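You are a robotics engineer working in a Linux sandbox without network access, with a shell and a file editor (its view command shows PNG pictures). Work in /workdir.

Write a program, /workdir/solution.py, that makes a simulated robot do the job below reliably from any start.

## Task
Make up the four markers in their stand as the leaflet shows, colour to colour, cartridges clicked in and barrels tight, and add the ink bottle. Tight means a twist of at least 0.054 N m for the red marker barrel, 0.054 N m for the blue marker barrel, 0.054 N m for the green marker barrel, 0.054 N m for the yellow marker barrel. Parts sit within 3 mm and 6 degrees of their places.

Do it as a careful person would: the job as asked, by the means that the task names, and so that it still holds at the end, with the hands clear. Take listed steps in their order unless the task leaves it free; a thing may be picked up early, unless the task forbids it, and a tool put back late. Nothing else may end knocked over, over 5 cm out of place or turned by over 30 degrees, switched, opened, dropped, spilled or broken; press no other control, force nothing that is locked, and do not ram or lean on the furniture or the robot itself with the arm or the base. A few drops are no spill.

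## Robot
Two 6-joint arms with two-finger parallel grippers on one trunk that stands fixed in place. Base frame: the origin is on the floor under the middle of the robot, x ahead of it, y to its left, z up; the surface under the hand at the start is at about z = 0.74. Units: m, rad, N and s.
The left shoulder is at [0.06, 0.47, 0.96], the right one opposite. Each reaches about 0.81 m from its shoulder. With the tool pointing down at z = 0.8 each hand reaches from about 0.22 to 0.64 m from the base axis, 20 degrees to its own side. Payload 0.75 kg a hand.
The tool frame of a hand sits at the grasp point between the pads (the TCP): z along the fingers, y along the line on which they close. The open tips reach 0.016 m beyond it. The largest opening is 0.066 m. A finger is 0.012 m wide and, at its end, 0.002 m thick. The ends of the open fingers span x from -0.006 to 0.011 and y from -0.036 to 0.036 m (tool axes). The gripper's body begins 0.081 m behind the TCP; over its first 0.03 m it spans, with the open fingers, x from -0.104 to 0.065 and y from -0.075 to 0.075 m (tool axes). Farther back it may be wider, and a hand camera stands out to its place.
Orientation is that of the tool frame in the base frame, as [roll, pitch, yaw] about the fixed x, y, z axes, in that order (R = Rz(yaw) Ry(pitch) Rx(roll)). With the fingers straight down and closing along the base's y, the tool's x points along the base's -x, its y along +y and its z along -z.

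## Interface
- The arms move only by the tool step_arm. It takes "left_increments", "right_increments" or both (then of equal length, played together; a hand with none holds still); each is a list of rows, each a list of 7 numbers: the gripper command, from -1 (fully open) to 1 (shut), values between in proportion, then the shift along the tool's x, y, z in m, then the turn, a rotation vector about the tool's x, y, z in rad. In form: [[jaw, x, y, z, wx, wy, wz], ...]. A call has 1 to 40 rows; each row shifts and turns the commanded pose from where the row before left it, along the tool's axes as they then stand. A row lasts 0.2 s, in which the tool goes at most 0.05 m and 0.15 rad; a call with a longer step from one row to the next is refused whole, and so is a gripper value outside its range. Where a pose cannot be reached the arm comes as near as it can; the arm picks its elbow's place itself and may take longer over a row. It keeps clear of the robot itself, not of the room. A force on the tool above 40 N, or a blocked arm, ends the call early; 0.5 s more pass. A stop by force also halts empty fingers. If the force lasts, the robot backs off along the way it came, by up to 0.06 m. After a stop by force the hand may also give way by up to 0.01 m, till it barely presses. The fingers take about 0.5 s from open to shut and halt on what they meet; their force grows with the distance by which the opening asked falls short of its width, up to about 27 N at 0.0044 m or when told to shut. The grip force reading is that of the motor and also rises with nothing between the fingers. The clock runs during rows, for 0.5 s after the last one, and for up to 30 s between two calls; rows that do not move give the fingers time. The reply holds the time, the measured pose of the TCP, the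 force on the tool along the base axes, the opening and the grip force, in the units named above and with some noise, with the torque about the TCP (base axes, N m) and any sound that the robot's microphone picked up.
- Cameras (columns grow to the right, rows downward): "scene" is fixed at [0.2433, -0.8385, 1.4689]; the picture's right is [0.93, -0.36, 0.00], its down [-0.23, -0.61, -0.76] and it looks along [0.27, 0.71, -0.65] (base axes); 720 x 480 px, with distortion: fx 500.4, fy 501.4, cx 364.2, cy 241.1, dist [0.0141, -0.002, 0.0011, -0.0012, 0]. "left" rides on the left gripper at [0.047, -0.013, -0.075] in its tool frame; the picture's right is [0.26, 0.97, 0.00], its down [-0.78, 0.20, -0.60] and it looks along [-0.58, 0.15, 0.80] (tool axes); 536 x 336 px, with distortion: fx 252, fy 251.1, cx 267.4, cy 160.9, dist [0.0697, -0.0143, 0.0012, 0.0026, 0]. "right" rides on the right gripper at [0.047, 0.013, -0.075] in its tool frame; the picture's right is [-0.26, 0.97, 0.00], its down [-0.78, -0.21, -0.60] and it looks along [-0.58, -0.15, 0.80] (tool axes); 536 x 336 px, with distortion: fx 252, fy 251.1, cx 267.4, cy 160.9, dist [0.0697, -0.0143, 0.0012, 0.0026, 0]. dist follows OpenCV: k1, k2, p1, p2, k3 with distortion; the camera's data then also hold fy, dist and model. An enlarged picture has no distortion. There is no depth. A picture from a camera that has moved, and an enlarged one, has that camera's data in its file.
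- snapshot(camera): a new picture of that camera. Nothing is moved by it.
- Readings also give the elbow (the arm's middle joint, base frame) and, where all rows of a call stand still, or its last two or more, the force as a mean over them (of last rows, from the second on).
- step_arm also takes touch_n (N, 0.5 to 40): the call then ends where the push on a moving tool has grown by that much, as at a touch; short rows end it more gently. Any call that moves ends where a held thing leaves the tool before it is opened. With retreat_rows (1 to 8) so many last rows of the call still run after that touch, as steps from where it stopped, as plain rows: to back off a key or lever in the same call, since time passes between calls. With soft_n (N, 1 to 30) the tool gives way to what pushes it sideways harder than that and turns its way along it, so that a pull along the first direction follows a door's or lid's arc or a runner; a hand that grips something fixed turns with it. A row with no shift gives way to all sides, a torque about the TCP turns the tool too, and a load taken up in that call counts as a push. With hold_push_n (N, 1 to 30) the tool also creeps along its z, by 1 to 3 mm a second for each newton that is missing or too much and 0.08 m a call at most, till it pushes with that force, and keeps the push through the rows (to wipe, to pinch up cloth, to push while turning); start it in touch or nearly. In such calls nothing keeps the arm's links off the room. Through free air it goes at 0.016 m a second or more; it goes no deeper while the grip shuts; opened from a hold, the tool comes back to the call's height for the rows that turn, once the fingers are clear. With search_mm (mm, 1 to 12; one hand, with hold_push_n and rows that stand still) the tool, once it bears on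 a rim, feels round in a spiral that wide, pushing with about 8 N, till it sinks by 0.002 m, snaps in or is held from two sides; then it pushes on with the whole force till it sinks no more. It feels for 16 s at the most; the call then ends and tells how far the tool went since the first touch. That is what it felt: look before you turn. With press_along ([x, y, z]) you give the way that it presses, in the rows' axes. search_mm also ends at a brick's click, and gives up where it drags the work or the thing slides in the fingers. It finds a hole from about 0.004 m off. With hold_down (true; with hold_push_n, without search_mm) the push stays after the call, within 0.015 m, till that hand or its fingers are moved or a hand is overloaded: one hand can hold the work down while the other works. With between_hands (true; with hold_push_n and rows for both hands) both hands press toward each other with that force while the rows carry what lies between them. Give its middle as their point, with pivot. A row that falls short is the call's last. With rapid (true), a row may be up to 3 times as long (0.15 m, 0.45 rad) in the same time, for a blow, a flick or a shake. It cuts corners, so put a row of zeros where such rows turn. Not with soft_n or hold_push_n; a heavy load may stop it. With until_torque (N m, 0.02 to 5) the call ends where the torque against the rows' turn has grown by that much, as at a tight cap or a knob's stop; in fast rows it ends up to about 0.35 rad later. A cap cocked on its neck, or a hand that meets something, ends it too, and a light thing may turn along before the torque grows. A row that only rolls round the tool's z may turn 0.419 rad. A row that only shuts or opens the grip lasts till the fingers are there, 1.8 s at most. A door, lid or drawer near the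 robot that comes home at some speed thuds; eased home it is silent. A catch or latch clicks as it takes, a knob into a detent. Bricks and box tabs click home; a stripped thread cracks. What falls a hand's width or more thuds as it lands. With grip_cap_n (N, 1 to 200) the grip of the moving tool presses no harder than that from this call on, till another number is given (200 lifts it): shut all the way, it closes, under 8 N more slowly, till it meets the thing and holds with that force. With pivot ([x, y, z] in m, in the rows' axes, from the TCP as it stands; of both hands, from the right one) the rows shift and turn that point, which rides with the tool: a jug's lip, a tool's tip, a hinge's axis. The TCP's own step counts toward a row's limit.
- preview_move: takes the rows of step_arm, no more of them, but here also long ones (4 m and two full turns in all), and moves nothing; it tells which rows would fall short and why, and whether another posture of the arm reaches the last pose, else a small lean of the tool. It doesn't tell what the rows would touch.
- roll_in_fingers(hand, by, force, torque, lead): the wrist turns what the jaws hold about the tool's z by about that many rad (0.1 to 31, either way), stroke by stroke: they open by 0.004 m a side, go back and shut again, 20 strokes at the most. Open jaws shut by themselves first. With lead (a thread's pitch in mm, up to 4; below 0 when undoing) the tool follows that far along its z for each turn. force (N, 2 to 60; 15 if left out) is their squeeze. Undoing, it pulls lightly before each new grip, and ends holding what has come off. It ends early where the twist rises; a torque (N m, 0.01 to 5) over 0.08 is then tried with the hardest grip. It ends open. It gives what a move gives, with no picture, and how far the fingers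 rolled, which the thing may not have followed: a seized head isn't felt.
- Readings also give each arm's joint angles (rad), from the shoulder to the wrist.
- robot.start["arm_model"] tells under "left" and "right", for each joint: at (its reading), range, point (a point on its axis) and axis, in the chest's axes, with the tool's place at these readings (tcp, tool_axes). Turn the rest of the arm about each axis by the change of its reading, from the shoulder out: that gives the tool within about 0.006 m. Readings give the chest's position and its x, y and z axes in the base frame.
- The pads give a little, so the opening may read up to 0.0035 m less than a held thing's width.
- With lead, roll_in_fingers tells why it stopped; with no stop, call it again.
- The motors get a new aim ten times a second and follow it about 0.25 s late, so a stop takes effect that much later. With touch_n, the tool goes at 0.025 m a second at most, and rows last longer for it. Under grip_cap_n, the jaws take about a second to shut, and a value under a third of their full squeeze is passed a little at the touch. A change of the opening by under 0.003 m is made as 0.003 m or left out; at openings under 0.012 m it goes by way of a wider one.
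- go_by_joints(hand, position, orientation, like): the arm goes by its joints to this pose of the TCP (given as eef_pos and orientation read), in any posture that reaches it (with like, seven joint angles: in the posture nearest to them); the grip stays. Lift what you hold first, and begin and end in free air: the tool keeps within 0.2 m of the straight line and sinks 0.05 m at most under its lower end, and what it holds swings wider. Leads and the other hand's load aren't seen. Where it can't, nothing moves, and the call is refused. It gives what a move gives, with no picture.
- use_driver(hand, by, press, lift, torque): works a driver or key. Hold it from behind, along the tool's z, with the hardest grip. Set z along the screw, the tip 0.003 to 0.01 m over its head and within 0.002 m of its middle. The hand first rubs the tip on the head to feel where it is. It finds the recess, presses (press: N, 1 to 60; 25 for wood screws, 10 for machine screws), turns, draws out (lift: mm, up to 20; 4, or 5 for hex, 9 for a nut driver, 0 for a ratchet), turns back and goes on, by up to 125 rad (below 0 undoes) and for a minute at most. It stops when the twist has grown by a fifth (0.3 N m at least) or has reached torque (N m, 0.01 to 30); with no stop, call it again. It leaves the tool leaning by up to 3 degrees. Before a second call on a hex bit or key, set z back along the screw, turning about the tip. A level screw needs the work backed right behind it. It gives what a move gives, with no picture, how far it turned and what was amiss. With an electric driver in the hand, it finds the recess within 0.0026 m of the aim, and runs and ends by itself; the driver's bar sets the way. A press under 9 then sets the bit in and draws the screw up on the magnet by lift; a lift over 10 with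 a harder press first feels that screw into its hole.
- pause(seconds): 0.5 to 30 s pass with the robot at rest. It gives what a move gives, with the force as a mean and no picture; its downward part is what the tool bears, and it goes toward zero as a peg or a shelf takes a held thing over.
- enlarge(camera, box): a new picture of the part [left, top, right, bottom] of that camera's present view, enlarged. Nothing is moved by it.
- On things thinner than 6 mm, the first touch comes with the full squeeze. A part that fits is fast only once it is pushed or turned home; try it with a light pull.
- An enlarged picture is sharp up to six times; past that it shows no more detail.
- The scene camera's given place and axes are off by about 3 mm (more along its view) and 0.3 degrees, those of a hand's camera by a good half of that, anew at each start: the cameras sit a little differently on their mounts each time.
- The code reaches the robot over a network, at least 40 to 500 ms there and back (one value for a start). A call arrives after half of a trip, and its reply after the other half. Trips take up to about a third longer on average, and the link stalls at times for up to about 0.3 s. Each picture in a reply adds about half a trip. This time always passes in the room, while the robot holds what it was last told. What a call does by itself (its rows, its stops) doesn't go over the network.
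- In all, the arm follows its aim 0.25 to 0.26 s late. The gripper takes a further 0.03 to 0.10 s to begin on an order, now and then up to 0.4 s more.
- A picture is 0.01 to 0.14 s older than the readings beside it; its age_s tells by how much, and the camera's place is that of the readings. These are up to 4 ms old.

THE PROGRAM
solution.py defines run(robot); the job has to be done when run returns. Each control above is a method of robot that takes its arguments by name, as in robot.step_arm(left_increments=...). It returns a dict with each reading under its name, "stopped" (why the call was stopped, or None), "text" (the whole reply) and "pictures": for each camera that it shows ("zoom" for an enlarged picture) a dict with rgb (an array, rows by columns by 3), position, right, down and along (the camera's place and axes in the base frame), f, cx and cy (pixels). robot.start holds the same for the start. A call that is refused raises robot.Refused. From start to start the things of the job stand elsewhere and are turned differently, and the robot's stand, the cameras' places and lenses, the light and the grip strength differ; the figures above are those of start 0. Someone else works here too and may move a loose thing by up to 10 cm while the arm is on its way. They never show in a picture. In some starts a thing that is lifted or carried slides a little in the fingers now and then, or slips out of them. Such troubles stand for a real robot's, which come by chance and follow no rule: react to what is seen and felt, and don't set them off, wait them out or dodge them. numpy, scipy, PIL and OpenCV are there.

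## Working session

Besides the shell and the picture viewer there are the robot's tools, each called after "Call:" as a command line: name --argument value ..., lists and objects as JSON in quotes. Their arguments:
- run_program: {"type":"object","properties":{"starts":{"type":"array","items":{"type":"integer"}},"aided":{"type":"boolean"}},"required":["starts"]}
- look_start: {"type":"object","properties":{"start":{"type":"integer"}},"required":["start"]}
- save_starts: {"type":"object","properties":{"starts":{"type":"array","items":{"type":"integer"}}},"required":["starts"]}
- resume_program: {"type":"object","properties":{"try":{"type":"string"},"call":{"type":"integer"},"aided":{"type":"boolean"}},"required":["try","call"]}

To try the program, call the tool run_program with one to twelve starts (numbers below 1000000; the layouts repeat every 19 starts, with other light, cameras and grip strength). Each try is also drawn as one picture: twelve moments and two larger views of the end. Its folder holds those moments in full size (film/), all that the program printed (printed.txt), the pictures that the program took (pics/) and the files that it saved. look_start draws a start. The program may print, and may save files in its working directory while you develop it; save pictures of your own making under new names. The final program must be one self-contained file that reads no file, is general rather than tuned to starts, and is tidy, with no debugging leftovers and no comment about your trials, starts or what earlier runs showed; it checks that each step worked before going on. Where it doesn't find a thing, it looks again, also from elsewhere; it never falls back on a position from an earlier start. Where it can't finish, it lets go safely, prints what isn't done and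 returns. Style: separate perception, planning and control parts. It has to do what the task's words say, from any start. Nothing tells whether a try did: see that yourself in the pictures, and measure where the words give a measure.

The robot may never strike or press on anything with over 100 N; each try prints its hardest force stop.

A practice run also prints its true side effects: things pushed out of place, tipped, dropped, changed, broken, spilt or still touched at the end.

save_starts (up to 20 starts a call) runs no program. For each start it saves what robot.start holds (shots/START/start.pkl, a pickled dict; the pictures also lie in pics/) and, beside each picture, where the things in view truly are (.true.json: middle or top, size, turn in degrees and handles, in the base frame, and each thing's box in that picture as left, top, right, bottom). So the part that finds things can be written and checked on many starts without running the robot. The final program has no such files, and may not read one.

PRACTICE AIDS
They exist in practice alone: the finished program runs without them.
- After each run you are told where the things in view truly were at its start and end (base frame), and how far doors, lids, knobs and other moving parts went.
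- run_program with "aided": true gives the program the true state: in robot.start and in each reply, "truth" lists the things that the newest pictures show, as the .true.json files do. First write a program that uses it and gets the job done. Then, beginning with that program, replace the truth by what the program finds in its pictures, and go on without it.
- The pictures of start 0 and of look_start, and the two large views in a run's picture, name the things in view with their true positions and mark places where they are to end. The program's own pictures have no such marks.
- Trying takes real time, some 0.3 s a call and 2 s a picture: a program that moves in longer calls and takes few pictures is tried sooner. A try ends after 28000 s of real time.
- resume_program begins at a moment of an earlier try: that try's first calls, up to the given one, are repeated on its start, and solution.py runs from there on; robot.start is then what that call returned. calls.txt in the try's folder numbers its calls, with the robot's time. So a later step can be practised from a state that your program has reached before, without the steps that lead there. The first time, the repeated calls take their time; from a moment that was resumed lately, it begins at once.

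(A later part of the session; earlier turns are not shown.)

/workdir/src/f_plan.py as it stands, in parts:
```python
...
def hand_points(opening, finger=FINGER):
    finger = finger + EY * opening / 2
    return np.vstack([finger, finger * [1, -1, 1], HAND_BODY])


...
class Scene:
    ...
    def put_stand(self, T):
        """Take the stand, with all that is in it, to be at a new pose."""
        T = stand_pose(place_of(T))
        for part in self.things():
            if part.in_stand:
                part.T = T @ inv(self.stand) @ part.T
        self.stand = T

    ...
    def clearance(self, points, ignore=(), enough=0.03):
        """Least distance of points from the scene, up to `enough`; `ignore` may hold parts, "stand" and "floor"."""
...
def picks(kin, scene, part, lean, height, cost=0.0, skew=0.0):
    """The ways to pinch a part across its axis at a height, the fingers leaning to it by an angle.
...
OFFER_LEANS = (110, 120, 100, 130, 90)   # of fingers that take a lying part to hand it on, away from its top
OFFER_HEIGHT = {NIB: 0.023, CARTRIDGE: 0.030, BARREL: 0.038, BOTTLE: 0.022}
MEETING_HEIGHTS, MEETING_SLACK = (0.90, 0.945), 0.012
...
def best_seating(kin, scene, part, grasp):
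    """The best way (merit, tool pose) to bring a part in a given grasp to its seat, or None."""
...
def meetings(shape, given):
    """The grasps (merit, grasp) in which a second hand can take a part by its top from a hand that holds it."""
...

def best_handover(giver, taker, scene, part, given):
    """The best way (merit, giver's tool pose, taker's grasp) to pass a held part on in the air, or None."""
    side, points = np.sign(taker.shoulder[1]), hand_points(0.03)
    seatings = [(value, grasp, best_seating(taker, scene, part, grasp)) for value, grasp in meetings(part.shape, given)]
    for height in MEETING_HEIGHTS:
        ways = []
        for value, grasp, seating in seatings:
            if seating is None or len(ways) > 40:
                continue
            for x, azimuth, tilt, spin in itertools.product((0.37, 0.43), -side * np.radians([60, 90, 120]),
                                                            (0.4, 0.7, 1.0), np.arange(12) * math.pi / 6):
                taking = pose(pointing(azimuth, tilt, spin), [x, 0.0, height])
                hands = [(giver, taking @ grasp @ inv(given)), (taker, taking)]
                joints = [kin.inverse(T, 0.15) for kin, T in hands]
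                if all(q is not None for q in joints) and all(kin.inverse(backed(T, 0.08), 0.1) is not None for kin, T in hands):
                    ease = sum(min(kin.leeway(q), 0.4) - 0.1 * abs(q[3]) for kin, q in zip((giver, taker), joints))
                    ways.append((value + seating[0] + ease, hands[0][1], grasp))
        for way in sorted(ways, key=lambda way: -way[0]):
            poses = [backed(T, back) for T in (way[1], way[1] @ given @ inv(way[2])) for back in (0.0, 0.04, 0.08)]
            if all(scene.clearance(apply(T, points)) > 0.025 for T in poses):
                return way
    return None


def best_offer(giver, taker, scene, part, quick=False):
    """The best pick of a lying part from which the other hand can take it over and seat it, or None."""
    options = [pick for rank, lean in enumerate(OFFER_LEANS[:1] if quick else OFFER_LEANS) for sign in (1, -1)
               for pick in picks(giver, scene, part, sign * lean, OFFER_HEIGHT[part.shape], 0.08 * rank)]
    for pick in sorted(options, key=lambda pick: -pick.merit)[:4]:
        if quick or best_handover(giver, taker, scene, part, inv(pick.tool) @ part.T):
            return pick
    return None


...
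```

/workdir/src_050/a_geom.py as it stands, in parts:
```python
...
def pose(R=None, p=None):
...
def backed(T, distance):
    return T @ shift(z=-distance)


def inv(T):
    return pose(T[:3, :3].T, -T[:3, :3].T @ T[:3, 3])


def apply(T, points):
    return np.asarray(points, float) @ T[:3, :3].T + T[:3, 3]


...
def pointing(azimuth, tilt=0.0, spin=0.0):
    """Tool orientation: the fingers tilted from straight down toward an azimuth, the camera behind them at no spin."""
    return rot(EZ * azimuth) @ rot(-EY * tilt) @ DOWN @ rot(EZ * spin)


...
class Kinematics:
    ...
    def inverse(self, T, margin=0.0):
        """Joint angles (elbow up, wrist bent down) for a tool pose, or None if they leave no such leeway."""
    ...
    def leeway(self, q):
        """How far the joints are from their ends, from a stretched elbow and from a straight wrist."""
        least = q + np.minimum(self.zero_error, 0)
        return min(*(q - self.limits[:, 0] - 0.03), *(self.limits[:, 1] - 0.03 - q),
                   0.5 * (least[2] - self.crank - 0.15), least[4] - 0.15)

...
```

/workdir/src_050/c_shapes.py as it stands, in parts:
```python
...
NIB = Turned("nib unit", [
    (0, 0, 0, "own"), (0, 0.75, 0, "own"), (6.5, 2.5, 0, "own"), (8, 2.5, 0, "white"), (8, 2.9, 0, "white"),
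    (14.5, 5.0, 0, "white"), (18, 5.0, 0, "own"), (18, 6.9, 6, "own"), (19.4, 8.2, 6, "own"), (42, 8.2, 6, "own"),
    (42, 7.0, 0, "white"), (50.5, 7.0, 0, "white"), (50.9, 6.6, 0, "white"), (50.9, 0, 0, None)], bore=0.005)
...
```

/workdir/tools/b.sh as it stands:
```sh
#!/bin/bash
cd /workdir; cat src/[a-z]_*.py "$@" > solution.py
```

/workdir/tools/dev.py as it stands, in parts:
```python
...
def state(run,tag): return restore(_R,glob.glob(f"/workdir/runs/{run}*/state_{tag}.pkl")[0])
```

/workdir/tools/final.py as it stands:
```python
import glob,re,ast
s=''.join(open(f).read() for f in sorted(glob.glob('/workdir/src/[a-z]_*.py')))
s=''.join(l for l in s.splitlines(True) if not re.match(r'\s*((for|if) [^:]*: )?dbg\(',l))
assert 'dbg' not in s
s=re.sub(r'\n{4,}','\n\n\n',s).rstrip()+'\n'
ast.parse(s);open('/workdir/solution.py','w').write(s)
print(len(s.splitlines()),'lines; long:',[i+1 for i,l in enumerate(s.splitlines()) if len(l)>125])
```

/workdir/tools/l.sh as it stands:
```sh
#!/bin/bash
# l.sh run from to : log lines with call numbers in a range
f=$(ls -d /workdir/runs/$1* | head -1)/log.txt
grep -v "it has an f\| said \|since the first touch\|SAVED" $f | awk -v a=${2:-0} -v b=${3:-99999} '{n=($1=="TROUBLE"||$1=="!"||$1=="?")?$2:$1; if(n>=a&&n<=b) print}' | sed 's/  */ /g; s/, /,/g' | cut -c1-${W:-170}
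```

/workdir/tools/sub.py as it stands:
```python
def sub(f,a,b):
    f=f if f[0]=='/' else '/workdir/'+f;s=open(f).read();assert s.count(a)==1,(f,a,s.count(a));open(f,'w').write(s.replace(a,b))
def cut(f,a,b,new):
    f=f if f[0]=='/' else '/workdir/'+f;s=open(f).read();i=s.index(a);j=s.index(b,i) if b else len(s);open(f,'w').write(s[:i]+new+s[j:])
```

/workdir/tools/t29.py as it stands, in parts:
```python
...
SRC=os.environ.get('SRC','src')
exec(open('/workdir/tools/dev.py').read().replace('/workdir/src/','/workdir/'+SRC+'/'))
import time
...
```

```bash
cd /workdir; cat > /tmp/e.py <<'EOF'
exec(open('/workdir/tools/sub.py').read())
P='src/f_plan.py'
cut(P,'def best_handover(','def best_offer(','''def meeting_places(giver, taker, offset, height):
    """The places (ease, giver's tool pose) where the hands can come together, the giver's at an offset from the taker's."""
    azimuths = -np.sign(taker.shoulder[1]) * np.radians([60, 90, 120])
    for x, azimuth, tilt, spin in itertools.product((0.37, 0.43), azimuths, (0.4, 0.7, 1.0), np.arange(12) * math.pi / 6):
        taking = pose(pointing(azimuth, tilt, spin), [x, 0.0, height])
        hands = [(giver, taking @ offset), (taker, taking)]
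        joints = [kin.inverse(T, 0.15) for kin, T in hands]
        if all(q is not None for q in joints) and all(kin.inverse(backed(T, 0.08), 0.1) is not None for kin, T in hands):
            yield sum(min(kin.leeway(q), 0.4) - 0.1 * abs(q[3]) for kin, q in zip((giver, taker), joints)), taking @ offset


def best_handover(giver, taker, scene, part, given):
    """The best way (merit, giver's tool pose, taker's grasp) to pass a held part on in the air, or None."""
    grasps, points = meetings(part.shape, given), hand_points(0.03)
    for height in MEETING_HEIGHTS:
        ways = []
        for value, grasp in grasps:
            seating = best_seating(taker, scene, part, grasp)
            if seating:
                places = meeting_places(giver, taker, grasp @ inv(given), height)
                ways += [(value + seating[0] + ease, giving, grasp) for ease, giving in places]
            if len(ways) > 40:
                break
        for way in sorted(ways, key=lambda way: -way[0]):
            poses = [backed(T, back) for T in (way[1], way[1] @ given @ inv(way[2])) for back in (0.0, 0.04, 0.08)]
            if all(scene.clearance(apply(T, points)) > 0.025 for T in poses):
                return way
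    return None


''')
EOF
python3 /tmp/e.py; python3 tools/final.py; python3 tools/lint.py
cat > /tmp/t.py <<'EOF'
exec(open('/workdir/tools/dev.py').read())
import time,re
new=best_handover
s=open('/workdir/src_050/f_plan.py').read(); a=s.index('def best_handover(');b=s.index('def best_offer(')
MEETING_HEIGHT=0.9
exec(s[a:b].replace('def best_handover','def old_handover'))
for r in ('050_start40','050_start38','050_start47','050_start42'):
    job=state(r,'red_nib_unit');sc=job.scene
    j0=state(r,'survey')
    sc2=j0.scene; sc2.put_stand(sc.stand)
    L,R=job.arms
    for p in sc2.parts.values():
        if p.shape is NIB:
            opts=[pk for lean in OFFER_LEANS for sg in (1,-1) for pk in picks(L,sc2,p,sg*lean,OFFER_HEIGHT[NIB])]
            out=[]
            for pk in sorted(opts,key=lambda k:-k.merit)[:4]:
                g=inv(pk.tool)@p.T
                t=time.time();o=old_handover(L,R,sc2,p,g);t1=time.time();n=new(L,R,sc2,p,g);t2=time.time()
                out.append((o and round(o[0],2), n and (round(n[0],2),round(n[1][2,3],2)), round(t1-t,1),round(t2-t1,1)))
            print(r,p.name,str(out).replace('np.float64',''))
EOF
python3 /tmp/t.py
```

```text
2890 lines; long: []
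undefined set()
unused []
twice set()
050_start40 red nib unit [((3.17), ((3.17), (0.88)), 0.4, 0.4), ((3.44), ((3.44), (0.88)), 0.4, 0.4), ((3.37), ((3.37), (0.88)), 0.3, 0.3), ((3.62), ((3.62), (0.88)), 0.3, 0.2)]
050_start40 blue nib unit [((3.37), ((3.37), (0.88)), 0.3, 0.3), ((3.62), ((3.61), (0.88)), 0.2, 0.2), ((3.79), ((3.73), (0.88)), 0.2, 0.2), ((3.8), ((3.7), (0.88)), 0.2, 0.2)]
050_start40 green nib unit [((3.33), ((3.33), (0.88)), 0.3, 0.3), ((3.62), ((3.58), (0.89)), 0.2, 0.3), ((3.79), ((3.73), (0.88)), 0.2, 0.2), ((3.71), ((3.63), (0.89)), 0.1, 0.2)]
050_start40 yellow nib unit [((3.37), ((3.37), (0.88)), 0.3, 0.3), ((3.17), ((3.17), (0.88)), 0.4, 0.4), ((3.62), ((3.62), (0.88)), 0.2, 0.2), ((3.44), ((3.44), (0.88)), 0.4, 0.4)]
050_start38 red nib unit []
050_start38 blue nib unit [((3.38), ((3.38), (0.88)), 0.3, 0.3), ((3.18), ((3.18), (0.88)), 0.4, 0.4), ((3.64), ((3.64), (0.88)), 0.3, 0.3), ((3.46), ((3.46), (0.88)), 0.4, 0.4)]
050_start38 green nib unit []
050_start38 yellow nib unit []
050_start47 red nib unit []
050_start47 blue nib unit [((3.37), ((3.37), (0.88)), 0.3, 0.3), ((3.18), ((3.18), (0.88)), 0.4, 0.4), ((3.64), ((3.64), (0.88)), 0.3, 0.3), ((3.46), ((3.46), (0.89)), 0.4, 0.4)]
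050_start47 green nib unit [((3.18), ((3.18), (0.88)), 0.4, 0.4), ((3.38), ((3.38), (0.88)), 0.3, 0.3), ((3.64), ((3.64), (0.88)), 0.2, 0.3), ((3.46), ((3.46), (0.89)), 0.4, 0.4)]
050_start47 yellow nib unit [((3.18), ((3.18), (0.88)), 0.4, 0.4), ((3.38), ((3.38), (0.88)), 0.3, 0.3), ((3.64), ((3.64), (0.88)), 0.2, 0.2), ((3.46), ((3.46), (0.88)), 0.5, 0.4)]
050_start42 red nib unit [((3.16), ((3.16), (0.88)), 0.4, 0.4), ((3.33), ((3.33), (0.88)), 0.3, 0.3), ((3.61), ((3.58), (0.88)), 0.2, 0.2), ((3.41), ((3.41), (0.88)), 0.4, 0.4)]
050_start42 blue nib unit [((3.38), ((3.38), (0.88)), 0.3, 0.3), ((3.18), ((3.18), (0.88)), 0.4, 0.4), ((3.46), ((3.46), (0.88)), 0.4, 0.4), ((3.76), ((3.76), (0.89)), 0.3, 0.3)]
050_start42 green nib unit []
050_start42 yellow nib unit [((3.79), ((3.79), (0.88)), 0.3, 0.3), ((3.49), ((3.49), (0.89)), 0.3, 0.3), ((3.15), ((3.15), (0.88)), 0.4, 0.4), ((3.68), ((3.68), (0.88)), 0.2, 0.2)]
```

```bash
cd /workdir; cp -r src src_051; tools/b.sh exp/base3.py exp/g1.py; cat exp/g1.py; python3 -c "import ast;ast.parse(open('/workdir/solution.py').read())"; df -h /workdir | tail -1
```

```text
def run(robot):
    job=JOB[0]=Job(robot)
    if any(job.attempt(job.prepare) for _ in range(3)):
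        save(job,'survey');job.assemble()
    job.finish()
    print('cpu',round(time.process_time()))
/dev/vda        252G   15G   68G  18% /
```

Call:
run_program --starts '[51,52,53,54,55,56,68,57,59,67,62,64]' --aided false

```text
start 51: the program ran to its end; ended at 1965 s after 1012 calls; force stops 0; side effects: none; picture: runs/051_start51/film.png
truly, at the start (base frame, m): marker stand middle [0.517, -0.082, 0.76], turned -33.0 degrees; red nib unit middle [0.499, 0.213, 0.756], turned 110.0 degrees; blue nib unit middle [0.354, 0.172, 0.756], turned 72.0 degrees; green nib unit middle [0.488, 0.294, 0.756], turned -79.0 degrees; yellow nib unit middle [0.362, 0.26, 0.756], turned -66.0 degrees; ink bottle middle [0.423, -0.502, 0.779], turned 133.0 degrees; red ink cartridge middle [0.562, 0.211, 0.779], turned -93.0 degrees; red marker barrel middle [0.502, -0.418, 0.789], turned -95.0 degrees; blue ink cartridge middle [0.569, 0.326, 0.779], turned -93.0 degrees; blue marker barrel middle [0.51, -0.329, 0.789], turned -95.0 degrees; green ink cartridge middle [0.559, 0.153, 0.779], turned -93.0 degrees; green marker barrel middle [0.425, -0.322, 0.789], turned -95.0 degrees; yellow ink cartridge middle [0.566, 0.268, 0.779], turned -93.0 degrees; yellow marker barrel middle [0.418, -0.411, 0.789], turned -95.0 degrees; parts board middle [0.509, 0.245, 0.753], turned -93.0 degrees; parts board middle [0.519, -0.4, 0.752], turned -95.0 degrees
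truly, at the end (base frame, m): marker stand middle [0.505, -0.09, 0.76], turned -36.0 degrees; blue nib unit middle [0.463, -0.059, 0.775], turned 24.0 degrees; green nib unit middle [0.505, -0.09, 0.775], turned -36.0 degrees; yellow nib unit middle [0.546, -0.121, 0.775], turned -37.0 degrees; ink bottle middle [0.59, -0.154, 0.8], turned -54.0 degrees; red marker barrel middle [0.421, -0.029, 0.833], turned 32.0 degrees; blue ink cartridge middle [0.463, -0.059, 0.823], turned -73.0 degrees; blue marker barrel middle [0.463, -0.059, 0.833], turned 2.0 degrees; green ink cartridge middle [0.505, -0.09, 0.823], turned -72.0 degrees; green marker barrel middle [0.505, -0.09, 0.833], turned -102.0 degrees; yellow ink cartridge middle [0.546, -0.121, 0.823], turned -38.0 degrees; yellow marker barrel middle [0.546, -0.121, 0.833], turned -102.0 degrees; parts board middle [0.52, -0.399, 0.752], turned -95.0 degrees
all parts are fitted
cpu 98

start 52: the program ran to its end; ended at 2040 s after 1119 calls; force stops 0; side effects: none; picture: runs/051_start52/film.png
truly, at the start (base frame, m): marker stand middle [0.453, 0.041, 0.76], turned -16.0 degrees; red nib unit middle [0.358, 0.374, 0.756], turned -39.0 degrees; blue nib unit middle [0.321, 0.383, 0.756], turned 95.0 degrees; green nib unit middle [0.264, 0.354, 0.756], turned -171.0 degrees; yellow nib unit middle [0.297, 0.304, 0.756], turned 53.0 degrees; ink bottle middle [0.297, -0.4, 0.779], turned 144.0 degrees; red ink cartridge middle [0.464, 0.318, 0.779], turned -82.0 degrees; red marker barrel middle [0.403, -0.339, 0.789], turned -90.0 degrees; blue ink cartridge middle [0.449, 0.433, 0.779], turned -82.0 degrees; blue marker barrel middle [0.403, -0.249, 0.789], turned -90.0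 degrees; green ink cartridge middle [0.472, 0.26, 0.779], turned -82.0 degrees; green marker barrel middle [0.318, -0.249, 0.789], turned -90.0 degrees; yellow ink cartridge middle [0.457, 0.375, 0.779], turned -82.0 degrees; yellow marker barrel middle [0.318, -0.339, 0.789], turned -90.0 degrees; parts board middle [0.406, 0.341, 0.753], turned -82.0 degrees; parts board middle [0.418, -0.319, 0.752], turned -90.0 degrees
truly, at the end (base frame, m): marker stand middle [0.454, 0.017, 0.76], turned -20.0 degrees; red nib unit middle [0.356, 0.052, 0.775], turned -20.0 degrees; blue nib unit middle [0.405, 0.034, 0.775], turned -20.0 degrees; green nib unit middle [0.454, 0.017, 0.775], turned -20.0 degrees; yellow nib unit middle [0.503, -0.001, 0.775], turned 160.0 degrees; ink bottle middle [0.554, -0.019, 0.8], turned -40.0 degrees; red marker barrel middle [0.356, 0.052, 0.833], turned 137.0 degrees; blue marker barrel middle [0.405, 0.034, 0.833], turned -110.0 degrees; green marker barrel middle [0.454, 0.017, 0.833], turned -126.0 degrees; yellow marker barrel middle [0.503, -0.001, 0.833], turned -114.0 degrees; parts board middle [0.405, 0.341, 0.753], turned -83.0 degrees; parts board middle [0.415, -0.321, 0.752], turned -90.0 degrees
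all parts are fitted
cpu 100

start 53: the program ran to its end; ended at 2064 s after 1141 calls; force stops 0; side effects: none; picture: runs/051_start53/film.png
truly, at the start (base frame, m): marker stand middle [0.557, -0.127, 0.76], turned -95.0 degrees; red nib unit middle [0.303, 0.233, 0.756], turned -54.0 degrees; blue nib unit middle [0.447, 0.233, 0.756], turned -56.0 degrees; green nib unit middle [0.287, 0.192, 0.756], turned 59.0 degrees; yellow nib unit middle [0.349, 0.243, 0.756], turned 178.0 degrees; ink bottle middle [0.347, -0.541, 0.779], turned -64.0 degrees; red ink cartridge middle [0.508, 0.177, 0.779], turned -92.0 degrees; red marker barrel middle [0.458, -0.491, 0.789], turned -98.0 degrees; blue ink cartridge middle [0.513, 0.293, 0.779], turned -92.0 degrees; blue marker barrel middle [0.47, -0.402, 0.789], turned -98.0 degrees; green ink cartridge middle [0.506, 0.119, 0.779], turned -92.0 degrees; green marker barrel middle [0.386, -0.39, 0.789], turned -98.0 degrees; yellow ink cartridge middle [0.51, 0.235, 0.779], turned -92.0 degrees; yellow marker barrel middle [0.374, -0.479, 0.789], turned -98.0 degrees; parts board middle [0.454, 0.21, 0.753], turned -92.0 degrees
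truly, at the end (base frame, m): marker stand middle [0.566, -0.138, 0.76], turned -89.0 degrees; red nib unit middle [0.563, -0.034, 0.775], turned 31.0 degrees; blue nib unit middle [0.564, -0.086, 0.775], turned -29.0 degrees; green nib unit middle [0.566, -0.138, 0.775], turned -89.0 degrees; yellow nib unit middle [0.567, -0.189, 0.775], turned -89.0 degrees; ink bottle middle [0.568, -0.243, 0.8], turned -92.0 degrees; red ink cartridge middle [0.563, -0.034, 0.823], turned -80.0 degrees; red marker barrel middle [0.563, -0.034, 0.833], turned 147.0 degrees; blue ink cartridge middle [0.564, -0.086, 0.823], turned -51.0 degrees; blue marker barrel middle [0.564, -0.086, 0.833], turned -40.0 degrees; green ink cartridge middle [0.566, -0.138, 0.823], turned -51.0 degrees; green marker barrel middle [0.566, -0.138, 0.833], turned 118.0 degrees; yellow ink cartridge middle [0.567, -0.189, 0.823], turned -41.0 degrees; yellow marker barrel middle [0.567, -0.189, 0.833], turned 149.0 degrees; parts board middle [0.477, -0.473, 0.752], turned -98.0 degrees
all parts are fitted
cpu 98

start 54: the program ran to its end; ended at 2411 s after 1220 calls; force stops 0; side effects: none; picture: runs/051_start54/film.png
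truly, at the start (base frame, m): marker stand middle [0.519, -0.049, 0.76], turned 80.0 degrees; red nib unit middle [0.419, 0.193, 0.756], turned -88.0 degrees; blue nib unit middle [0.393, 0.28, 0.756], turned 140.0 degrees; green nib unit middle [0.28, 0.231, 0.748], turned -16.0 degrees; yellow nib unit middle [0.343, 0.23, 0.756], turned -45.0 degrees; ink bottle middle [0.483, -0.466, 0.779], turned -159.0 degrees; red ink cartridge middle [0.511, 0.225, 0.779], turned -89.0 degrees; red marker barrel middle [0.446, -0.386, 0.789], turned -82.0 degrees; blue ink cartridge middle [0.508, 0.341, 0.779], turned -89.0 degrees; blue marker barrel middle [0.433, -0.297, 0.789], turned -82.0 degrees; green ink cartridge middle [0.512, 0.167, 0.779], turned -89.0 degrees; green marker barrel middle [0.349, -0.309, 0.789], turned -82.0 degrees; yellow ink cartridge middle [0.51, 0.283, 0.779], turned -89.0 degrees; yellow marker barrel middle [0.362, -0.398, 0.789], turned -82.0 degrees; parts board middle [0.455, 0.255, 0.753], turned -89.0 degrees
truly, at the end (base frame, m): marker stand middle [0.492, -0.052, 0.76], turned 66.0 degrees; red nib unit middle [0.449, -0.147, 0.775], turned 66.0 degrees; blue nib unit middle [0.471, -0.099, 0.775], turned 66.0 degrees; green nib unit middle [0.492, -0.053, 0.775], turned -174.0 degrees; yellow nib unit middle [0.514, -0.005, 0.775], turned -174.0 degrees; ink bottle middle [0.535, 0.044, 0.8], turned -16.0 degrees; red marker barrel middle [0.449, -0.147, 0.833], turned -15.0 degrees; blue marker barrel middle [0.471, -0.099, 0.833], turned -15.0 degrees; green marker barrel middle [0.492, -0.053, 0.833], turned -15.0 degrees; yellow marker barrel middle [0.514, -0.005, 0.833], turned 36.0 degrees; parts board middle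 [0.459, -0.363, 0.752], turned -82.0 degrees; parts board middle [0.453, 0.256, 0.753], turned -88.0 degrees
all parts are fitted
cpu 122

start 55: the program ran to its end; ended at 2118 s after 1092 calls; force stops 0; side effects: none; picture: runs/051_start55/film.png
truly, at the start (base frame, m): marker stand middle [0.506, 0.02, 0.76], turned 2.0 degrees; red nib unit middle [0.426, 0.266, 0.756], turned -164.0 degrees; blue nib unit middle [0.434, 0.327, 0.756], turned -118.0 degrees; green nib unit middle [0.357, 0.445, 0.756], turned -47.0 degrees; yellow nib unit middle [0.503, 0.389, 0.756], turned -37.0 degrees; ink bottle middle [0.44, -0.252, 0.779], turned -5.0 degrees; red ink cartridge middle [0.564, 0.318, 0.779], turned -91.0 degrees; red marker barrel middle [0.507, -0.297, 0.789], turned -88.0 degrees; blue ink cartridge middle [0.565, 0.434, 0.779], turned -91.0 degrees; blue marker barrel middle [0.504, -0.207, 0.789], turned -88.0 degrees; green ink cartridge middle [0.563, 0.26, 0.779], turned -91.0 degrees; green marker barrel middle [0.419, -0.209, 0.789], turned -88.0 degrees; yellow ink cartridge middle [0.564, 0.376, 0.779], turned -91.0 degrees; yellow marker barrel middle [0.422, -0.299, 0.789], turned -88.0 degrees; parts board middle [0.509, 0.349, 0.753], turned -91.0 degrees; parts board middle [0.521, -0.276, 0.752], turned -88.0 degrees
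truly, at the end (base frame, m): marker stand middle [0.514, 0.002, 0.76], turned -4.0 degrees; red nib unit middle [0.41, 0.008, 0.775], turned -4.0 degrees; blue nib unit middle [0.462, 0.005, 0.775], turned -4.0 degrees; green nib unit middle [0.514, 0.001, 0.775], turned -3.0 degrees; yellow nib unit middle [0.566, -0.002, 0.775], turned 176.0 degrees; ink bottle middle [0.619, -0.006, 0.8], turned 96.0 degrees; red ink cartridge middle [0.41, 0.008, 0.823], turned -76.0 degrees; red marker barrel middle [0.41, 0.008, 0.833], turned -94.0 degrees; blue ink cartridge middle [0.462, 0.005, 0.823], turned -57.0 degrees; blue marker barrel middle [0.462, 0.005, 0.833], turned -93.0 degrees; green ink cartridge middle [0.514, 0.001, 0.823], turned -75.0 degrees; green marker barrel middle [0.514, 0.001, 0.833], turned -174.0 degrees; yellow ink cartridge middle [0.566, -0.002, 0.823], turned -64.0 degrees; yellow marker barrel middle [0.566, -0.002, 0.833], turned 43.0 degrees; parts board middle [0.505, 0.35, 0.753], turned -91.0 degrees; parts board middle [0.515, -0.28, 0.752], turned -88.0 degrees
all parts are fitted
cpu 100

start 56: the program ran to its end; ended at 2175 s after 1105 calls; force stops 0; side effects: none; picture: runs/051_start56/film.png
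truly, at the start (base frame, m): marker stand middle [0.514, -0.019, 0.76], turned 73.0 degrees; red nib unit middle [0.339, 0.241, 0.756], turned -110.0 degrees; blue nib unit middle [0.39, 0.371, 0.756], turned 65.0 degrees; green nib unit middle [0.337, 0.277, 0.756], turned 33.0 degrees; yellow nib unit middle [0.335, 0.347, 0.756], turned 28.0 degrees; ink bottle middle [0.332, -0.442, 0.779], turned 45.0 degrees; red ink cartridge middle [0.464, 0.259, 0.779], turned -91.0 degrees; red marker barrel middle [0.381, -0.371, 0.789], turned -100.0 degrees; blue ink cartridge middle [0.465, 0.375, 0.779], turned -91.0 degrees; blue marker barrel middle [0.396, -0.283, 0.789], turned -100.0 degrees; green ink cartridge middle [0.463, 0.201, 0.779], turned -91.0 degrees; green marker barrel middle [0.312, -0.269, 0.789], turned -100.0 degrees; yellow ink cartridge middle [0.464, 0.317, 0.779], turned -91.0 degrees; yellow marker barrel middle [0.297, -0.357, 0.789], turned -100.0 degrees; parts board middle [0.409, 0.291, 0.753], turned -91.0 degrees; parts board middle [0.399, -0.354, 0.752], turned -100.0 degrees
truly, at the end (base frame, m): marker stand middle [0.517, -0.026, 0.76], turned 60.0 degrees; red nib unit middle [0.464, -0.116, 0.775], turned 60.0 degrees; blue nib unit middle [0.49, -0.071, 0.775], turned 60.0 degrees; green nib unit middle [0.516, -0.026, 0.775], turned 60.0 degrees; yellow nib unit middle [0.543, 0.018, 0.775], turned 120.0 degrees; ink bottle middle [0.57, 0.065, 0.8], turned -179.0 degrees; red ink cartridge middle [0.464, -0.116, 0.823], turned -87.0 degrees; red marker barrel middle [0.464, -0.116, 0.833], turned -40.0 degrees; blue ink cartridge middle [0.49, -0.071, 0.823], turned -99.0 degrees; blue marker barrel middle [0.49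, -0.071, 0.833], turned -40.0 degrees; green ink cartridge middle [0.516, -0.026, 0.823], turned -96.0 degrees; green marker barrel middle [0.516, -0.026, 0.833], turned -39.0 degrees; yellow ink cartridge middle [0.543, 0.018, 0.823], turned -30.0 degrees; yellow marker barrel middle [0.543, 0.018, 0.833], turned -9.0 degrees; parts board middle [0.399, -0.354, 0.752], turned -99.0 degrees; parts board middle [0.408, 0.291, 0.753], turned -91.0 degrees
setback: the green nib unit isn't in the fingers
   at call 140
all parts are fitted
cpu 111

start 68: the program ran to its end; ended at 2098 s after 1222 calls; force stops 0; side effects: none; picture: runs/051_start68/film.png
truly, at the start (base frame, m): marker stand middle [0.55, -0.042, 0.76], turned -110.0 degrees; red nib unit middle [0.371, 0.232, 0.756], turned -160.0 degrees; blue nib unit middle [0.377, 0.322, 0.756], turned -16.0 degrees; green nib unit middle [0.403, 0.269, 0.756], turned 11.0 degrees; yellow nib unit middle [0.322, 0.25, 0.756], turned -128.0 degrees; ink bottle middle [0.493, -0.334, 0.779], turned -173.0 degrees; red ink cartridge middle [0.507, 0.22, 0.779], turned -91.0 degrees; red marker barrel middle [0.441, -0.372, 0.789], turned -88.0 degrees; blue ink cartridge middle [0.509, 0.336, 0.779], turned -91.0 degrees; blue marker barrel middle [0.437, -0.282, 0.789], turned -88.0 degrees; green ink cartridge middle [0.505, 0.162, 0.779], turned -91.0 degrees; green marker barrel middle [0.352, -0.286, 0.789], turned -88.0 degrees; yellow ink cartridge middle [0.508, 0.278, 0.779], turned -91.0 degrees; yellow marker barrel middle [0.356, -0.376, 0.789], turned -88.0 degrees; parts board middle [0.452, 0.252, 0.753], turned -91.0 degrees; parts board middle [0.455, -0.352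, 0.752], turned -88.0 degrees
truly, at the end (base frame, m): marker stand middle [0.524, -0.046, 0.76], turned -103.0 degrees; red nib unit middle [0.547, 0.055, 0.775], turned -43.0 degrees; blue nib unit middle [0.535, 0.004, 0.775], turned -43.0 degrees; green nib unit middle [0.524, -0.046, 0.775], turned -101.0 degrees; yellow nib unit middle [0.512, -0.097, 0.775], turned -103.0 degrees; ink bottle middle [0.5, -0.15, 0.8], turned 158.0 degrees; red marker barrel middle [0.547, 0.055, 0.833], turned -9.0 degrees; blue marker barrel middle [0.535, 0.004, 0.833], turned 169.0 degrees; green marker barrel middle [0.524, -0.046, 0.833], turned 180.0 degrees; yellow marker barrel middle [0.512, -0.097, 0.833], turned -145.0 degrees; parts board middle [0.452, -0.353, 0.752], turned -87.0 degrees; parts board middle [0.452, 0.253, 0.753], turned -91.0 degrees
all parts are fitted
cpu 106

start 57: the program ran to its end; ended at 1860 s after 1141 calls; force stops 0; side effects: none; picture: runs/051_start57/film.png
truly, at the start (base frame, m): marker stand middle [0.543, -0.091, 0.76], turned -55.0 degrees; red nib unit middle [0.335, 0.198, 0.748], turned 1.0 degrees; blue nib unit middle [0.473, 0.161, 0.756], turned -107.0 degrees; green nib unit middle [0.474, 0.299, 0.756], turned 130.0 degrees; yellow nib unit middle [0.331, 0.254, 0.748], turned -17.0 degrees; ink bottle middle [0.383, -0.433, 0.779], turned -154.0 degrees; red ink cartridge middle [0.561, 0.174, 0.779], turned -90.0 degrees; red marker barrel middle [0.527, -0.506, 0.789], turned -89.0 degrees; blue ink cartridge middle [0.561, 0.29, 0.779], turned -90.0 degrees; blue marker barrel middle [0.525, -0.416, 0.789], turned -89.0 degrees; green ink cartridge middle [0.561, 0.116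, 0.779], turned -90.0 degrees; green marker barrel middle [0.44, -0.418, 0.789], turned -89.0 degrees; yellow ink cartridge middle [0.561, 0.232, 0.779], turned -90.0 degrees; yellow marker barrel middle [0.442, -0.508, 0.789], turned -89.0 degrees; parts board middle [0.506, 0.205, 0.753], turned -90.0 degrees
truly, at the end (base frame, m): marker stand middle [0.528, -0.091, 0.76], turned -47.0 degrees; red nib unit middle [0.457, -0.015, 0.775], turned 13.0 degrees; blue nib unit middle [0.492, -0.053, 0.775], turned -47.0 degrees; green nib unit middle [0.527, -0.09, 0.775], turned 133.0 degrees; yellow nib unit middle [0.563, -0.128, 0.775], turned 133.0 degrees; ink bottle middle [0.6, -0.168, 0.8], turned 11.0 degrees; red marker barrel middle [0.457, -0.015, 0.833], turned -105.0 degrees; blue marker barrel middle [0.492, -0.053, 0.833], turned 149.0 degrees; green marker barrel middle [0.527, -0.09, 0.833], turned -15.0 degrees; yellow marker barrel middle [0.563, -0.128, 0.833], turned 17.0 degrees; parts board middle [0.536, -0.486, 0.752], turned -88.0 degrees
all parts are fitted
cpu 96

start 59: the program ran to its end; ended at 2319 s after 1236 calls; force stops 1, the hardest at 40 N; side effects: none; picture: runs/051_start59/film.png
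truly, at the start (base frame, m): marker stand middle [0.412, 0.003, 0.76], turned -51.0 degrees; red nib unit middle [0.398, 0.31, 0.756], turned 87.0 degrees; blue nib unit middle [0.345, 0.276, 0.756], turned -128.0 degrees; yellow nib unit middle [0.39, 0.265, 0.756], turned 153.0 degrees; ink bottle middle [0.479, -0.289, 0.779], turned 120.0 degrees; red ink cartridge middle [0.459, 0.263, 0.779], turned -91.0 degrees; red marker barrel middle [0.417, -0.368, 0.789], turned -91.0 degrees; blue ink cartridge middle [0.462, 0.379, 0.779], turned -91.0 degrees; blue marker barrel middle [0.419, -0.278, 0.789], turned -91.0 degrees; green ink cartridge middle [0.457, 0.205, 0.779], turned -91.0 degrees; green marker barrel middle [0.334, -0.276, 0.789], turned -91.0 degrees; yellow ink cartridge middle [0.46, 0.321, 0.779], turned -91.0 degrees; yellow marker barrel middle [0.332, -0.366, 0.789], turned -91.0 degrees; parts board middle [0.404, 0.296, 0.753], turned -91.0 degrees
truly, at the end (base frame, m): marker stand middle [0.401, -0.016, 0.76], turned -36.0 degrees; red nib unit middle [0.317, 0.046, 0.775], turned 27.0 degrees; blue nib unit middle [0.359, 0.015, 0.775], turned -35.0 degrees; green nib unit middle [0.401, -0.016, 0.775], turned -33.0 degrees; yellow nib unit middle [0.443, -0.047, 0.775], turned -34.0 degrees; ink bottle middle [0.486, -0.079, 0.8], turned -172.0 degrees; red ink cartridge middle [0.317, 0.046, 0.823], turned -124.0 degrees; red marker barrel middle [0.317, 0.046, 0.833], turned 25.0 degrees; blue ink cartridge middle [0.359, 0.015, 0.823], turned -86.0 degrees; blue marker barrel middle [0.359, 0.015, 0.833], turned -8.0 degrees; green ink cartridge middle [0.401, -0.016, 0.823], turned -53.0 degrees; green marker barrel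 middle [0.401, -0.016, 0.833], turned -5.0 degrees; yellow ink cartridge middle [0.443, -0.047, 0.823], turned -47.0 degrees; yellow marker barrel middle [0.443, -0.047, 0.833], turned -56.0 degrees; parts board middle [0.433, -0.348, 0.752], turned -92.0 degrees; parts board middle [0.404, 0.296, 0.753], turned -92.0 degrees
all parts are fitted
cpu 100

start 67: the program ran to its end; ended at 2239 s after 1088 calls; force stops 0; side effects: none; picture: runs/051_start67/film.png
truly, at the start (base frame, m): marker stand middle [0.405, -0.015, 0.76], turned 66.0 degrees; red nib unit middle [0.401, 0.368, 0.756], turned -37.0 degrees; blue nib unit middle [0.393, 0.308, 0.756], turned -4.0 degrees; green nib unit middle [0.356, 0.247, 0.756], turned 108.0 degrees; yellow nib unit middle [0.354, 0.305, 0.756], turned 102.0 degrees; ink bottle middle [0.313, -0.446, 0.779], turned -9.0 degrees; red ink cartridge middle [0.511, 0.255, 0.779], turned -90.0 degrees; red marker barrel middle [0.442, -0.407, 0.789], turned -83.0 degrees; blue ink cartridge middle [0.512, 0.371, 0.779], turned -90.0 degrees; blue marker barrel middle [0.43, -0.318, 0.789], turned -83.0 degrees; green ink cartridge middle [0.51, 0.197, 0.779], turned -90.0 degrees; green marker barrel middle [0.346, -0.329, 0.789], turned -83.0 degrees; yellow ink cartridge middle [0.511, 0.313, 0.779], turned -90.0 degrees; yellow marker barrel middle [0.358, -0.418, 0.789], turned -83.0 degrees; parts board middle [0.456, 0.286, 0.753], turned -90.0 degrees
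truly, at the end (base frame, m): marker stand middle [0.389, -0.011, 0.76], turned 74.0 degrees; red nib unit middle [0.359, -0.111, 0.775], turned 74.0 degrees; blue nib unit middle [0.374, -0.061, 0.775], turned 74.0 degrees; green nib unit middle [0.388, -0.011, 0.775], turned 75.0 degrees; yellow nib unit middle [0.403, 0.039, 0.775], turned 74.0 degrees; ink bottle middle [0.314, -0.445, 0.779], turned -9.0 degrees; red marker barrel middle [0.359, -0.111, 0.833], turned -87.0 degrees; blue marker barrel middle [0.374, -0.061, 0.833], turned -7.0 degrees; green marker barrel middle [0.388, -0.011, 0.833], turned -16.0 degrees; yellow marker barrel middle [0.403, 0.039, 0.833], turned 38.0 degrees; parts board middle [0.456, -0.384, 0.752], turned -83.0 degrees; parts board middle [0.454, 0.287, 0.753], turned -90.0 degrees
setback: there is no way to take the ink bottle
   at call 985
setback: there is no way to take the ink bottle
   at call 999
setback: there is no way to take the ink bottle
   at call 1012
setback: there is no way to take the ink bottle
   at call 1025
setback: there is no way to take the ink bottle
   at call 1038
setback: there is no way to take the ink bottle
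   at call 1051
setback: there is no way to take the ink bottle
   at call 1064
not fitted: ink bottle
cpu 673

start 62: the program ran to its end; ended at 2022 s after 1238 calls; force stops 0; side effects: none; picture: runs/051_start62/film.png
truly, at the start (base frame, m): marker stand middle [0.538, -0.026, 0.76], turned -157.0 degrees; red nib unit middle [0.438, 0.308, 0.756], turned 2.0 degrees; blue nib unit middle [0.398, 0.2, 0.756], turned 106.0 degrees; green nib unit middle [0.467, 0.236, 0.756], turned -119.0 degrees; yellow nib unit middle [0.392, 0.257, 0.756], turned -9.0 degrees; ink bottle middle [0.564, -0.355, 0.779], turned -75.0 degrees; red ink cartridge middle [0.566, 0.219, 0.779], turned -86.0 degrees; red marker barrel middle [0.496, -0.394, 0.789], turned -99.0 degrees; blue ink cartridge middle [0.558, 0.335, 0.779], turned -86.0 degrees; blue marker barrel middle [0.51, -0.305, 0.789], turned -99.0 degrees; green ink cartridge middle [0.57, 0.161, 0.779], turned -86.0 degrees; green marker barrel middle [0.426, -0.292, 0.789], turned -99.0 degrees; yellow ink cartridge middle [0.562, 0.277, 0.779], turned -86.0 degrees; yellow marker barrel middle [0.412, -0.381, 0.789], turned -99.0 degrees; parts board middle [0.509, 0.246, 0.753], turned -86.0 degrees
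truly, at the end (base frame, m): marker stand middle [0.526, -0.001, 0.76], turned -142.0 degrees; red nib unit middle [0.608, 0.063, 0.775], turned -82.0 degrees; blue nib unit middle [0.567, 0.031, 0.775], turned -22.0 degrees; green nib unit middle [0.526, -0.001, 0.775], turned -140.0 degrees; yellow nib unit middle [0.485, -0.033, 0.775], turned -142.0 degrees; ink bottle middle [0.443, -0.066, 0.8], turned -149.0 degrees; red marker barrel middle [0.608, 0.063, 0.833], turned -40.0 degrees; blue marker barrel middle [0.567, 0.031, 0.833], turned 92.0 degrees; green marker barrel middle [0.526, -0.001, 0.833], turned 128.0 degrees; yellow marker barrel middle [0.485, -0.033, 0.833], turned 17.0 degrees; parts board middle [0.517, -0.405, 0.752], turned -92.0 degrees
all parts are fitted
cpu 109

start 64: the program ran to its end; ended at 1791 s after 1061 calls; force stops 0; side effects: none; picture: runs/051_start64/film.png
truly, at the start (base frame, m): marker stand middle [0.471, -0.165, 0.76], turned 93.0 degrees; red nib unit middle [0.358, 0.22, 0.756], turned -113.0 degrees; blue nib unit middle [0.432, 0.058, 0.756], turned 22.0 degrees; green nib unit middle [0.354, 0.087, 0.756], turned 150.0 degrees; yellow nib unit middle [0.364, 0.166, 0.756], turned 176.0 degrees; ink bottle middle [0.542, -0.466, 0.779], turned -109.0 degrees; red ink cartridge middle [0.565, 0.122, 0.779], turned -86.0 degrees; red marker barrel middle [0.479, -0.53, 0.789], turned -98.0 degrees; blue ink cartridge middle [0.556, 0.237, 0.779], turned -86.0 degrees; blue marker barrel middle [0.492, -0.441, 0.789], turned -98.0 degrees; green ink cartridge middle [0.569, 0.064, 0.779], turned -86.0 degrees; green marker barrel middle [0.408, -0.428, 0.789], turned -98.0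 degrees; yellow ink cartridge middle [0.56, 0.179, 0.779], turned -86.0 degrees; yellow marker barrel middle [0.395, -0.517, 0.789], turned -98.0 degrees; parts board middle [0.507, 0.149, 0.753], turned -86.0 degrees
truly, at the end (base frame, m): marker stand middle [0.472, -0.136, 0.76], turned 88.0 degrees; red nib unit middle [0.468, -0.24, 0.775], turned 148.0 degrees; blue nib unit middle [0.47, -0.188, 0.775], turned 87.0 degrees; green nib unit middle [0.472, -0.136, 0.775], turned 148.0 degrees; yellow nib unit middle [0.474, -0.084, 0.775], turned -152.0 degrees; ink bottle middle [0.476, -0.031, 0.8], turned 54.0 degrees; red ink cartridge middle [0.468, -0.24, 0.823], turned -25.0 degrees; red marker barrel middle [0.468, -0.24, 0.833], turned -11.0 degrees; blue ink cartridge middle [0.47, -0.188, 0.823], turned -28.0 degrees; blue marker barrel middle [0.47, -0.188, 0.833], turned -11.0 degrees; green ink cartridge middle [0.472, -0.136, 0.823], turned -61.0 degrees; green marker barrel middle [0.472, -0.136, 0.833], turned -11.0 degrees; yellow ink cartridge middle [0.474, -0.084, 0.823], turned -25.0 degrees; yellow marker barrel middle [0.474, -0.084, 0.833], turned -131.0 degrees; parts board middle [0.497, -0.513, 0.752], turned -98.0 degrees
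all parts are fitted
cpu 111
```

```bash
cd /workdir; W=200 tools/l.sh 051_start67 940 1090 | head -50; grep -n "stock" runs/051_start67/log.txt | head -20; grep -n -B6 -A6 "stopped\|force" runs/051_start59/log.txt | grep -v " force \[" | sed 's/  */ /g; s/, /,/g' | cut -c1-220 | grep -B8 -A8 -i "stop" | head -50
```

```text
 ! 942 stopped in row 28 (right hand) the torque grew by the amount asked; the commanded pose is now the measured one
 942 rolled r [-3.0,3.2,0.3] lag [0,29,4,-2,2,-1] w 0.0175
 942 twist 0.048 
 943 twist 0.117 
 944 twist 0.113 
 945 twist 0.12 
 946 twist 0.14 
 947 twist 0.17 
 948 twist 0.194 
 949 twist 0.195 
 950 twist 0.22 
 951 twist 0.199 
 952 twist 0.239 
 953 twist 0.247 
 955 screwed 3 True
 959 stand v144 ([6.4,-0.9,2.4,-0.1,-0.4,-0.0],0.9,155) 
 960 seat v145 ([-0.2,0.1,1.5,-0.7,-0.6,0.0],0.76,115) 
960 done yellow marker barrel 1813.7 cpu 98
960 stroke L recess [0.087 0.007 0. ] lean 20 to [ 0.3836 -0.0058 1.3043]
 967 down l [1.5,0.7,0.7] lag [6,20,14,3,-13,-6] w 0.0003
 978 drag l [6.5,2.3,2.8] lag [-20,29,9,-20,-1,3] w 0.0
 978 force [ 1.1217 1.3873 -4. ] 
 985 locate v146 ([5.4,0.5,1.5,-1.8,0.6,-1.2],0.84,276) ('',array([ 0.3845,-0.0005,1.2834]))
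TROUBLE 985 trouble Trouble('there is no way to take the ink bottle') ['advance','fetch']
 991 locate v147 ([-0.1,-1.5,1.0,1.5,0.0,-0.0],0.97,314) ('',array([ 0.3859,-0.001 ,1.2831]))
 995 board [ 0.4601 -0.3888 0.1072] [ 0.4572 -0.3851 0.1418]
 999 stock ink bottle 0.45 [ 0.313 -0.447 0.78 ] up None
TROUBLE 999 trouble Trouble('there is no way to take the ink bottle') ['advance','fetch']
 1004 locate v150 ([-0.5,-0.1,0.7,1.6,0.2,-0.0],0.97,314) ('',array([ 0.3859,-0.0016,1.2826]))
 1008 board [ 0.4599 -0.3892 0.1078] [ 0.4572 -0.3851 0.1418]
 1012 stock ink bottle 0.48 [ 0.313 -0.447 0.772] up None
TROUBLE 1012 trouble Trouble('there is no way to take the ink bottle') ['advance','fetch']
 1017 locate v153 ([0.3,0.1,1.1,1.6,-0.4,0.0],0.96,315) ('',array([ 0.3859,-0.0013,1.2831]))
 1021 board [ 0.4593 -0.3889 0.1073] [ 0.4572 -0.3851 0.1418]
 1025 stock ink bottle 0.51 [ 0.312 -0.447 0.771] up None
TROUBLE 1025 trouble Trouble('there is no way to take the ink bottle') ['advance','fetch']
 1030 locate v156 ([-0.2,-0.0,0.8,1.4,-0.2,-0.0],0.96,315) ('',array([ 0.3859,-0.0015,1.2827]))
 1034 board [ 0.4593 -0.3891 0.1065] [ 0.4572 -0.3851 0.1418]
 1038 stock ink bottle 0.49 [ 0.312 -0.447 0.772] up None
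TROUBLE 1038 trouble Trouble('there is no way to take the ink bottle') ['advance','fetch']
 1043 locate v159 ([0.2,-0.4,1.0,1.5,-0.1,-0.0],0.97,316) ('',array([ 0.3863,-0.0014,1.2823]))
 1047 board [ 0.4605 -0.3888 0.1108] [ 0.4572 -0.3851 0.1418]
 1051 stock ink bottle 0.47 [ 0.313 -0.447 0.772] up None
TROUBLE 1051 trouble Trouble('there is no way to take the ink bottle') ['advance','fetch']
 1056 locate v162 ([-0.1,0.2,0.7,1.5,0.0,-0.0],0.97,314) ('',array([ 0.3861,-0.0014,1.2822]))
 1060 board [ 0.4598 -0.3889 0.1077] [ 0.4572 -0.3851 0.1418]
 1064 stock ink bottle 0.55 [ 0.312 -0.447 0.772] up None
TROUBLE 1064 trouble Trouble('there is no way to take the ink bottle') ['advance','fetch']
 1069 locate v165 ([0.3,-0.0,0.7,1.3,0.1,-0.0],0.97,317) ('',array([ 0.3862,-0.0011,1.2819]))
 1071 stand v166 ([6.1,5.4,6.0,0.2,-0.6,-0.1],0.84,145) 
3:  49 stock green marker barrel 0.53 [ 0.342 -0.328  0.783] up None
4:  49 stock yellow marker barrel 0.49 [ 0.361 -0.42   0.789] up None
5:  49 stock blue marker barrel 0.47 [ 0.432 -0.319  0.789] up None
6:  49 stock ink bottle 0.43 [ 0.317 -0.448  0.78 ] up None
7:  49 stock red marker barrel 0.42 [ 0.443 -0.408  0.789] up None
8:  62 stock blue ink cartridge 0.86 [0.513 0.38  0.779] up None
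9:  62 stock yellow ink cartridge 0.8 [0.51  0.321 0.779] up None
10:  62 stock green nib unit 0.6 [0.356 0.257 0.756] lying None
11:  62 stock blue nib unit 0.58 [0.394 0.317 0.756] lying None
12:  62 stock green ink cartridge 0.58 [0.509 0.205 0.779] up None
13:  62 stock yellow nib unit 0.58 [0.354 0.315 0.756] lying None
14:  62 stock red ink cartridge 0.46 [0.51  0.262 0.779] up None
15:  62 stock red nib unit 0.44 [0.398 0.378 0.756] lying None
346:  999 stock ink bottle 0.45 [ 0.313 -0.447  0.78 ] up None
350:  1012 stock ink bottle 0.48 [ 0.313 -0.447  0.772] up None
354:  1025 stock ink bottle 0.51 [ 0.312 -0.447  0.771] up None
358:  1038 stock ink bottle 0.49 [ 0.312 -0.447  0.772] up None
362:  1051 stock ink bottle 0.47 [ 0.313 -0.447  0.772] up None
366:  1064 stock ink bottle 0.55 [ 0.312 -0.447  0.772] up None
13- 61 stock red nib unit 0.45 [0.399 0.306 0.756] lying None
14- 69 stock green ink cartridge 0.81 [0.457 0.202 0.779] up None
15- 69 front 0.1960000000000001 0.6456600451839571
16-SAVED survey call 69 192.7
17-69 stroke L red [ 0.011 -0.074 0. ] lean 10 to [ 0.4311 -0.0633 -0.7401]
18- 73 down l [0.4,1.1,0.7] lag [-2,20,6,1,-10,-3] w 0.0
19: ! 76 stopped in row 2 (left hand) the force on the tool passed its limit at 40 N (the readings are from after the stop); the commanded pose is now the measured one
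20- 76 drag l [-5.4,59.0,-1.7] lag [-1,25,5,0,1,-2] w 0.0
22- 83 locate v31 ([-48.0,24.4,0.8,1.6,-0.1,-8.9],0.99,302) ('',array([ 0.4121,-0.0129,-0.8957]))
23-83 stroke R red [ 0.009 -0.062 0. ] lean 20 to [ 0.432 -0.0653 -0.7607]
24- 92 down r [1.1,2.0,3.7] lag [-2,14,15,-7,-8,9] w 0.0004
25- 100 drag r [1.6,-2.0,-1.5] lag [-36,-13,9,-29,5,7] w 0.0
27- 107 locate v32 ([0.4,-0.8,-0.4,1.7,-0.1,1.4],0.99,403) ('',array([ 0.4318,-0.0661,-0.7355]))
28- 111 inspect v33 ([-0.7,0.1,-1.1,1.4,0.1,-0.3],0.99,148) 
29-111 pick blue nib unit L merit 2.2 tilt 20 open 35 285.4
--
32- 123 lifted l [-2.0,1.3,-0.6] lag [-1,-16,-3,2,7,-7] w 0.0175
--
244- 828 rolled r [0.5,-0.8,-1.6] lag [-1,31,-5,1,9,2] w 0.0175
245- 828 twist 0.022 
246- 835 rolled r [0.4,-0.9,-2.8] lag [0,24,3,2,5,-2] w 0.0179
247- 835 twist 0.005 
248- 842 rolled r [0.6,-1.4,-2.2] lag [2,24,5,1,3,2] w 0.0179
249- 842 twist 0.069 
250: ! 848 stopped in row 30 (right hand) the torque grew by the amount asked; the commanded pose is now the measured one
251- 848 rolled r [0.4,2.2,-2.1] lag [-1,25,9,0,1,0] w 0.0179
252- 848 twist 0.056 
253- 849 twist 0.135 
254- 850 twist 0.127 
255- 851 twist 0.129 
256- 852 twist 0.176 
--
281- 921 rolled r [0.4,-0.4,-5.7] lag [-3,21,1,0,9,7] w 0.0175
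282- 921 twist 0.063 
283- 928 rolled r [0.8,-0.1,-4.1] lag [-1,27,5,2,2,-2] w 0.0175
284- 928 twist 0.035 
285- 936 rolled r [0.3,0.4,-3.1] lag [-1,29,-1,1,8,1] w 0.0179
286- 936 twist 0.014 
287: ! 943 stopped in row 30 (right hand) the torque grew by the amount asked; the commanded pose is now the measured one
288- 943 rolled r [-0.5,2.6,-2.6] lag [0,28,5,0,3,0] w 0.0179
289- 943 twist 0.02 
290- 944 twist 0.093 
291- 945 twist 0.134 
292- 946 twist 0.156 
293- 947 twist 0.155 
--
318- 1016 rolled r [1.3,-0.3,-3.2] lag [-1,24,7,-1,1,8] w 0.0175
319- 1016 twist 0.029 
320- 1023 rolled r [1.7,0.0,-3.9] lag [-1,20,15,1,-4,4] w 0.0175
321- 1023 twist 0.015 
```

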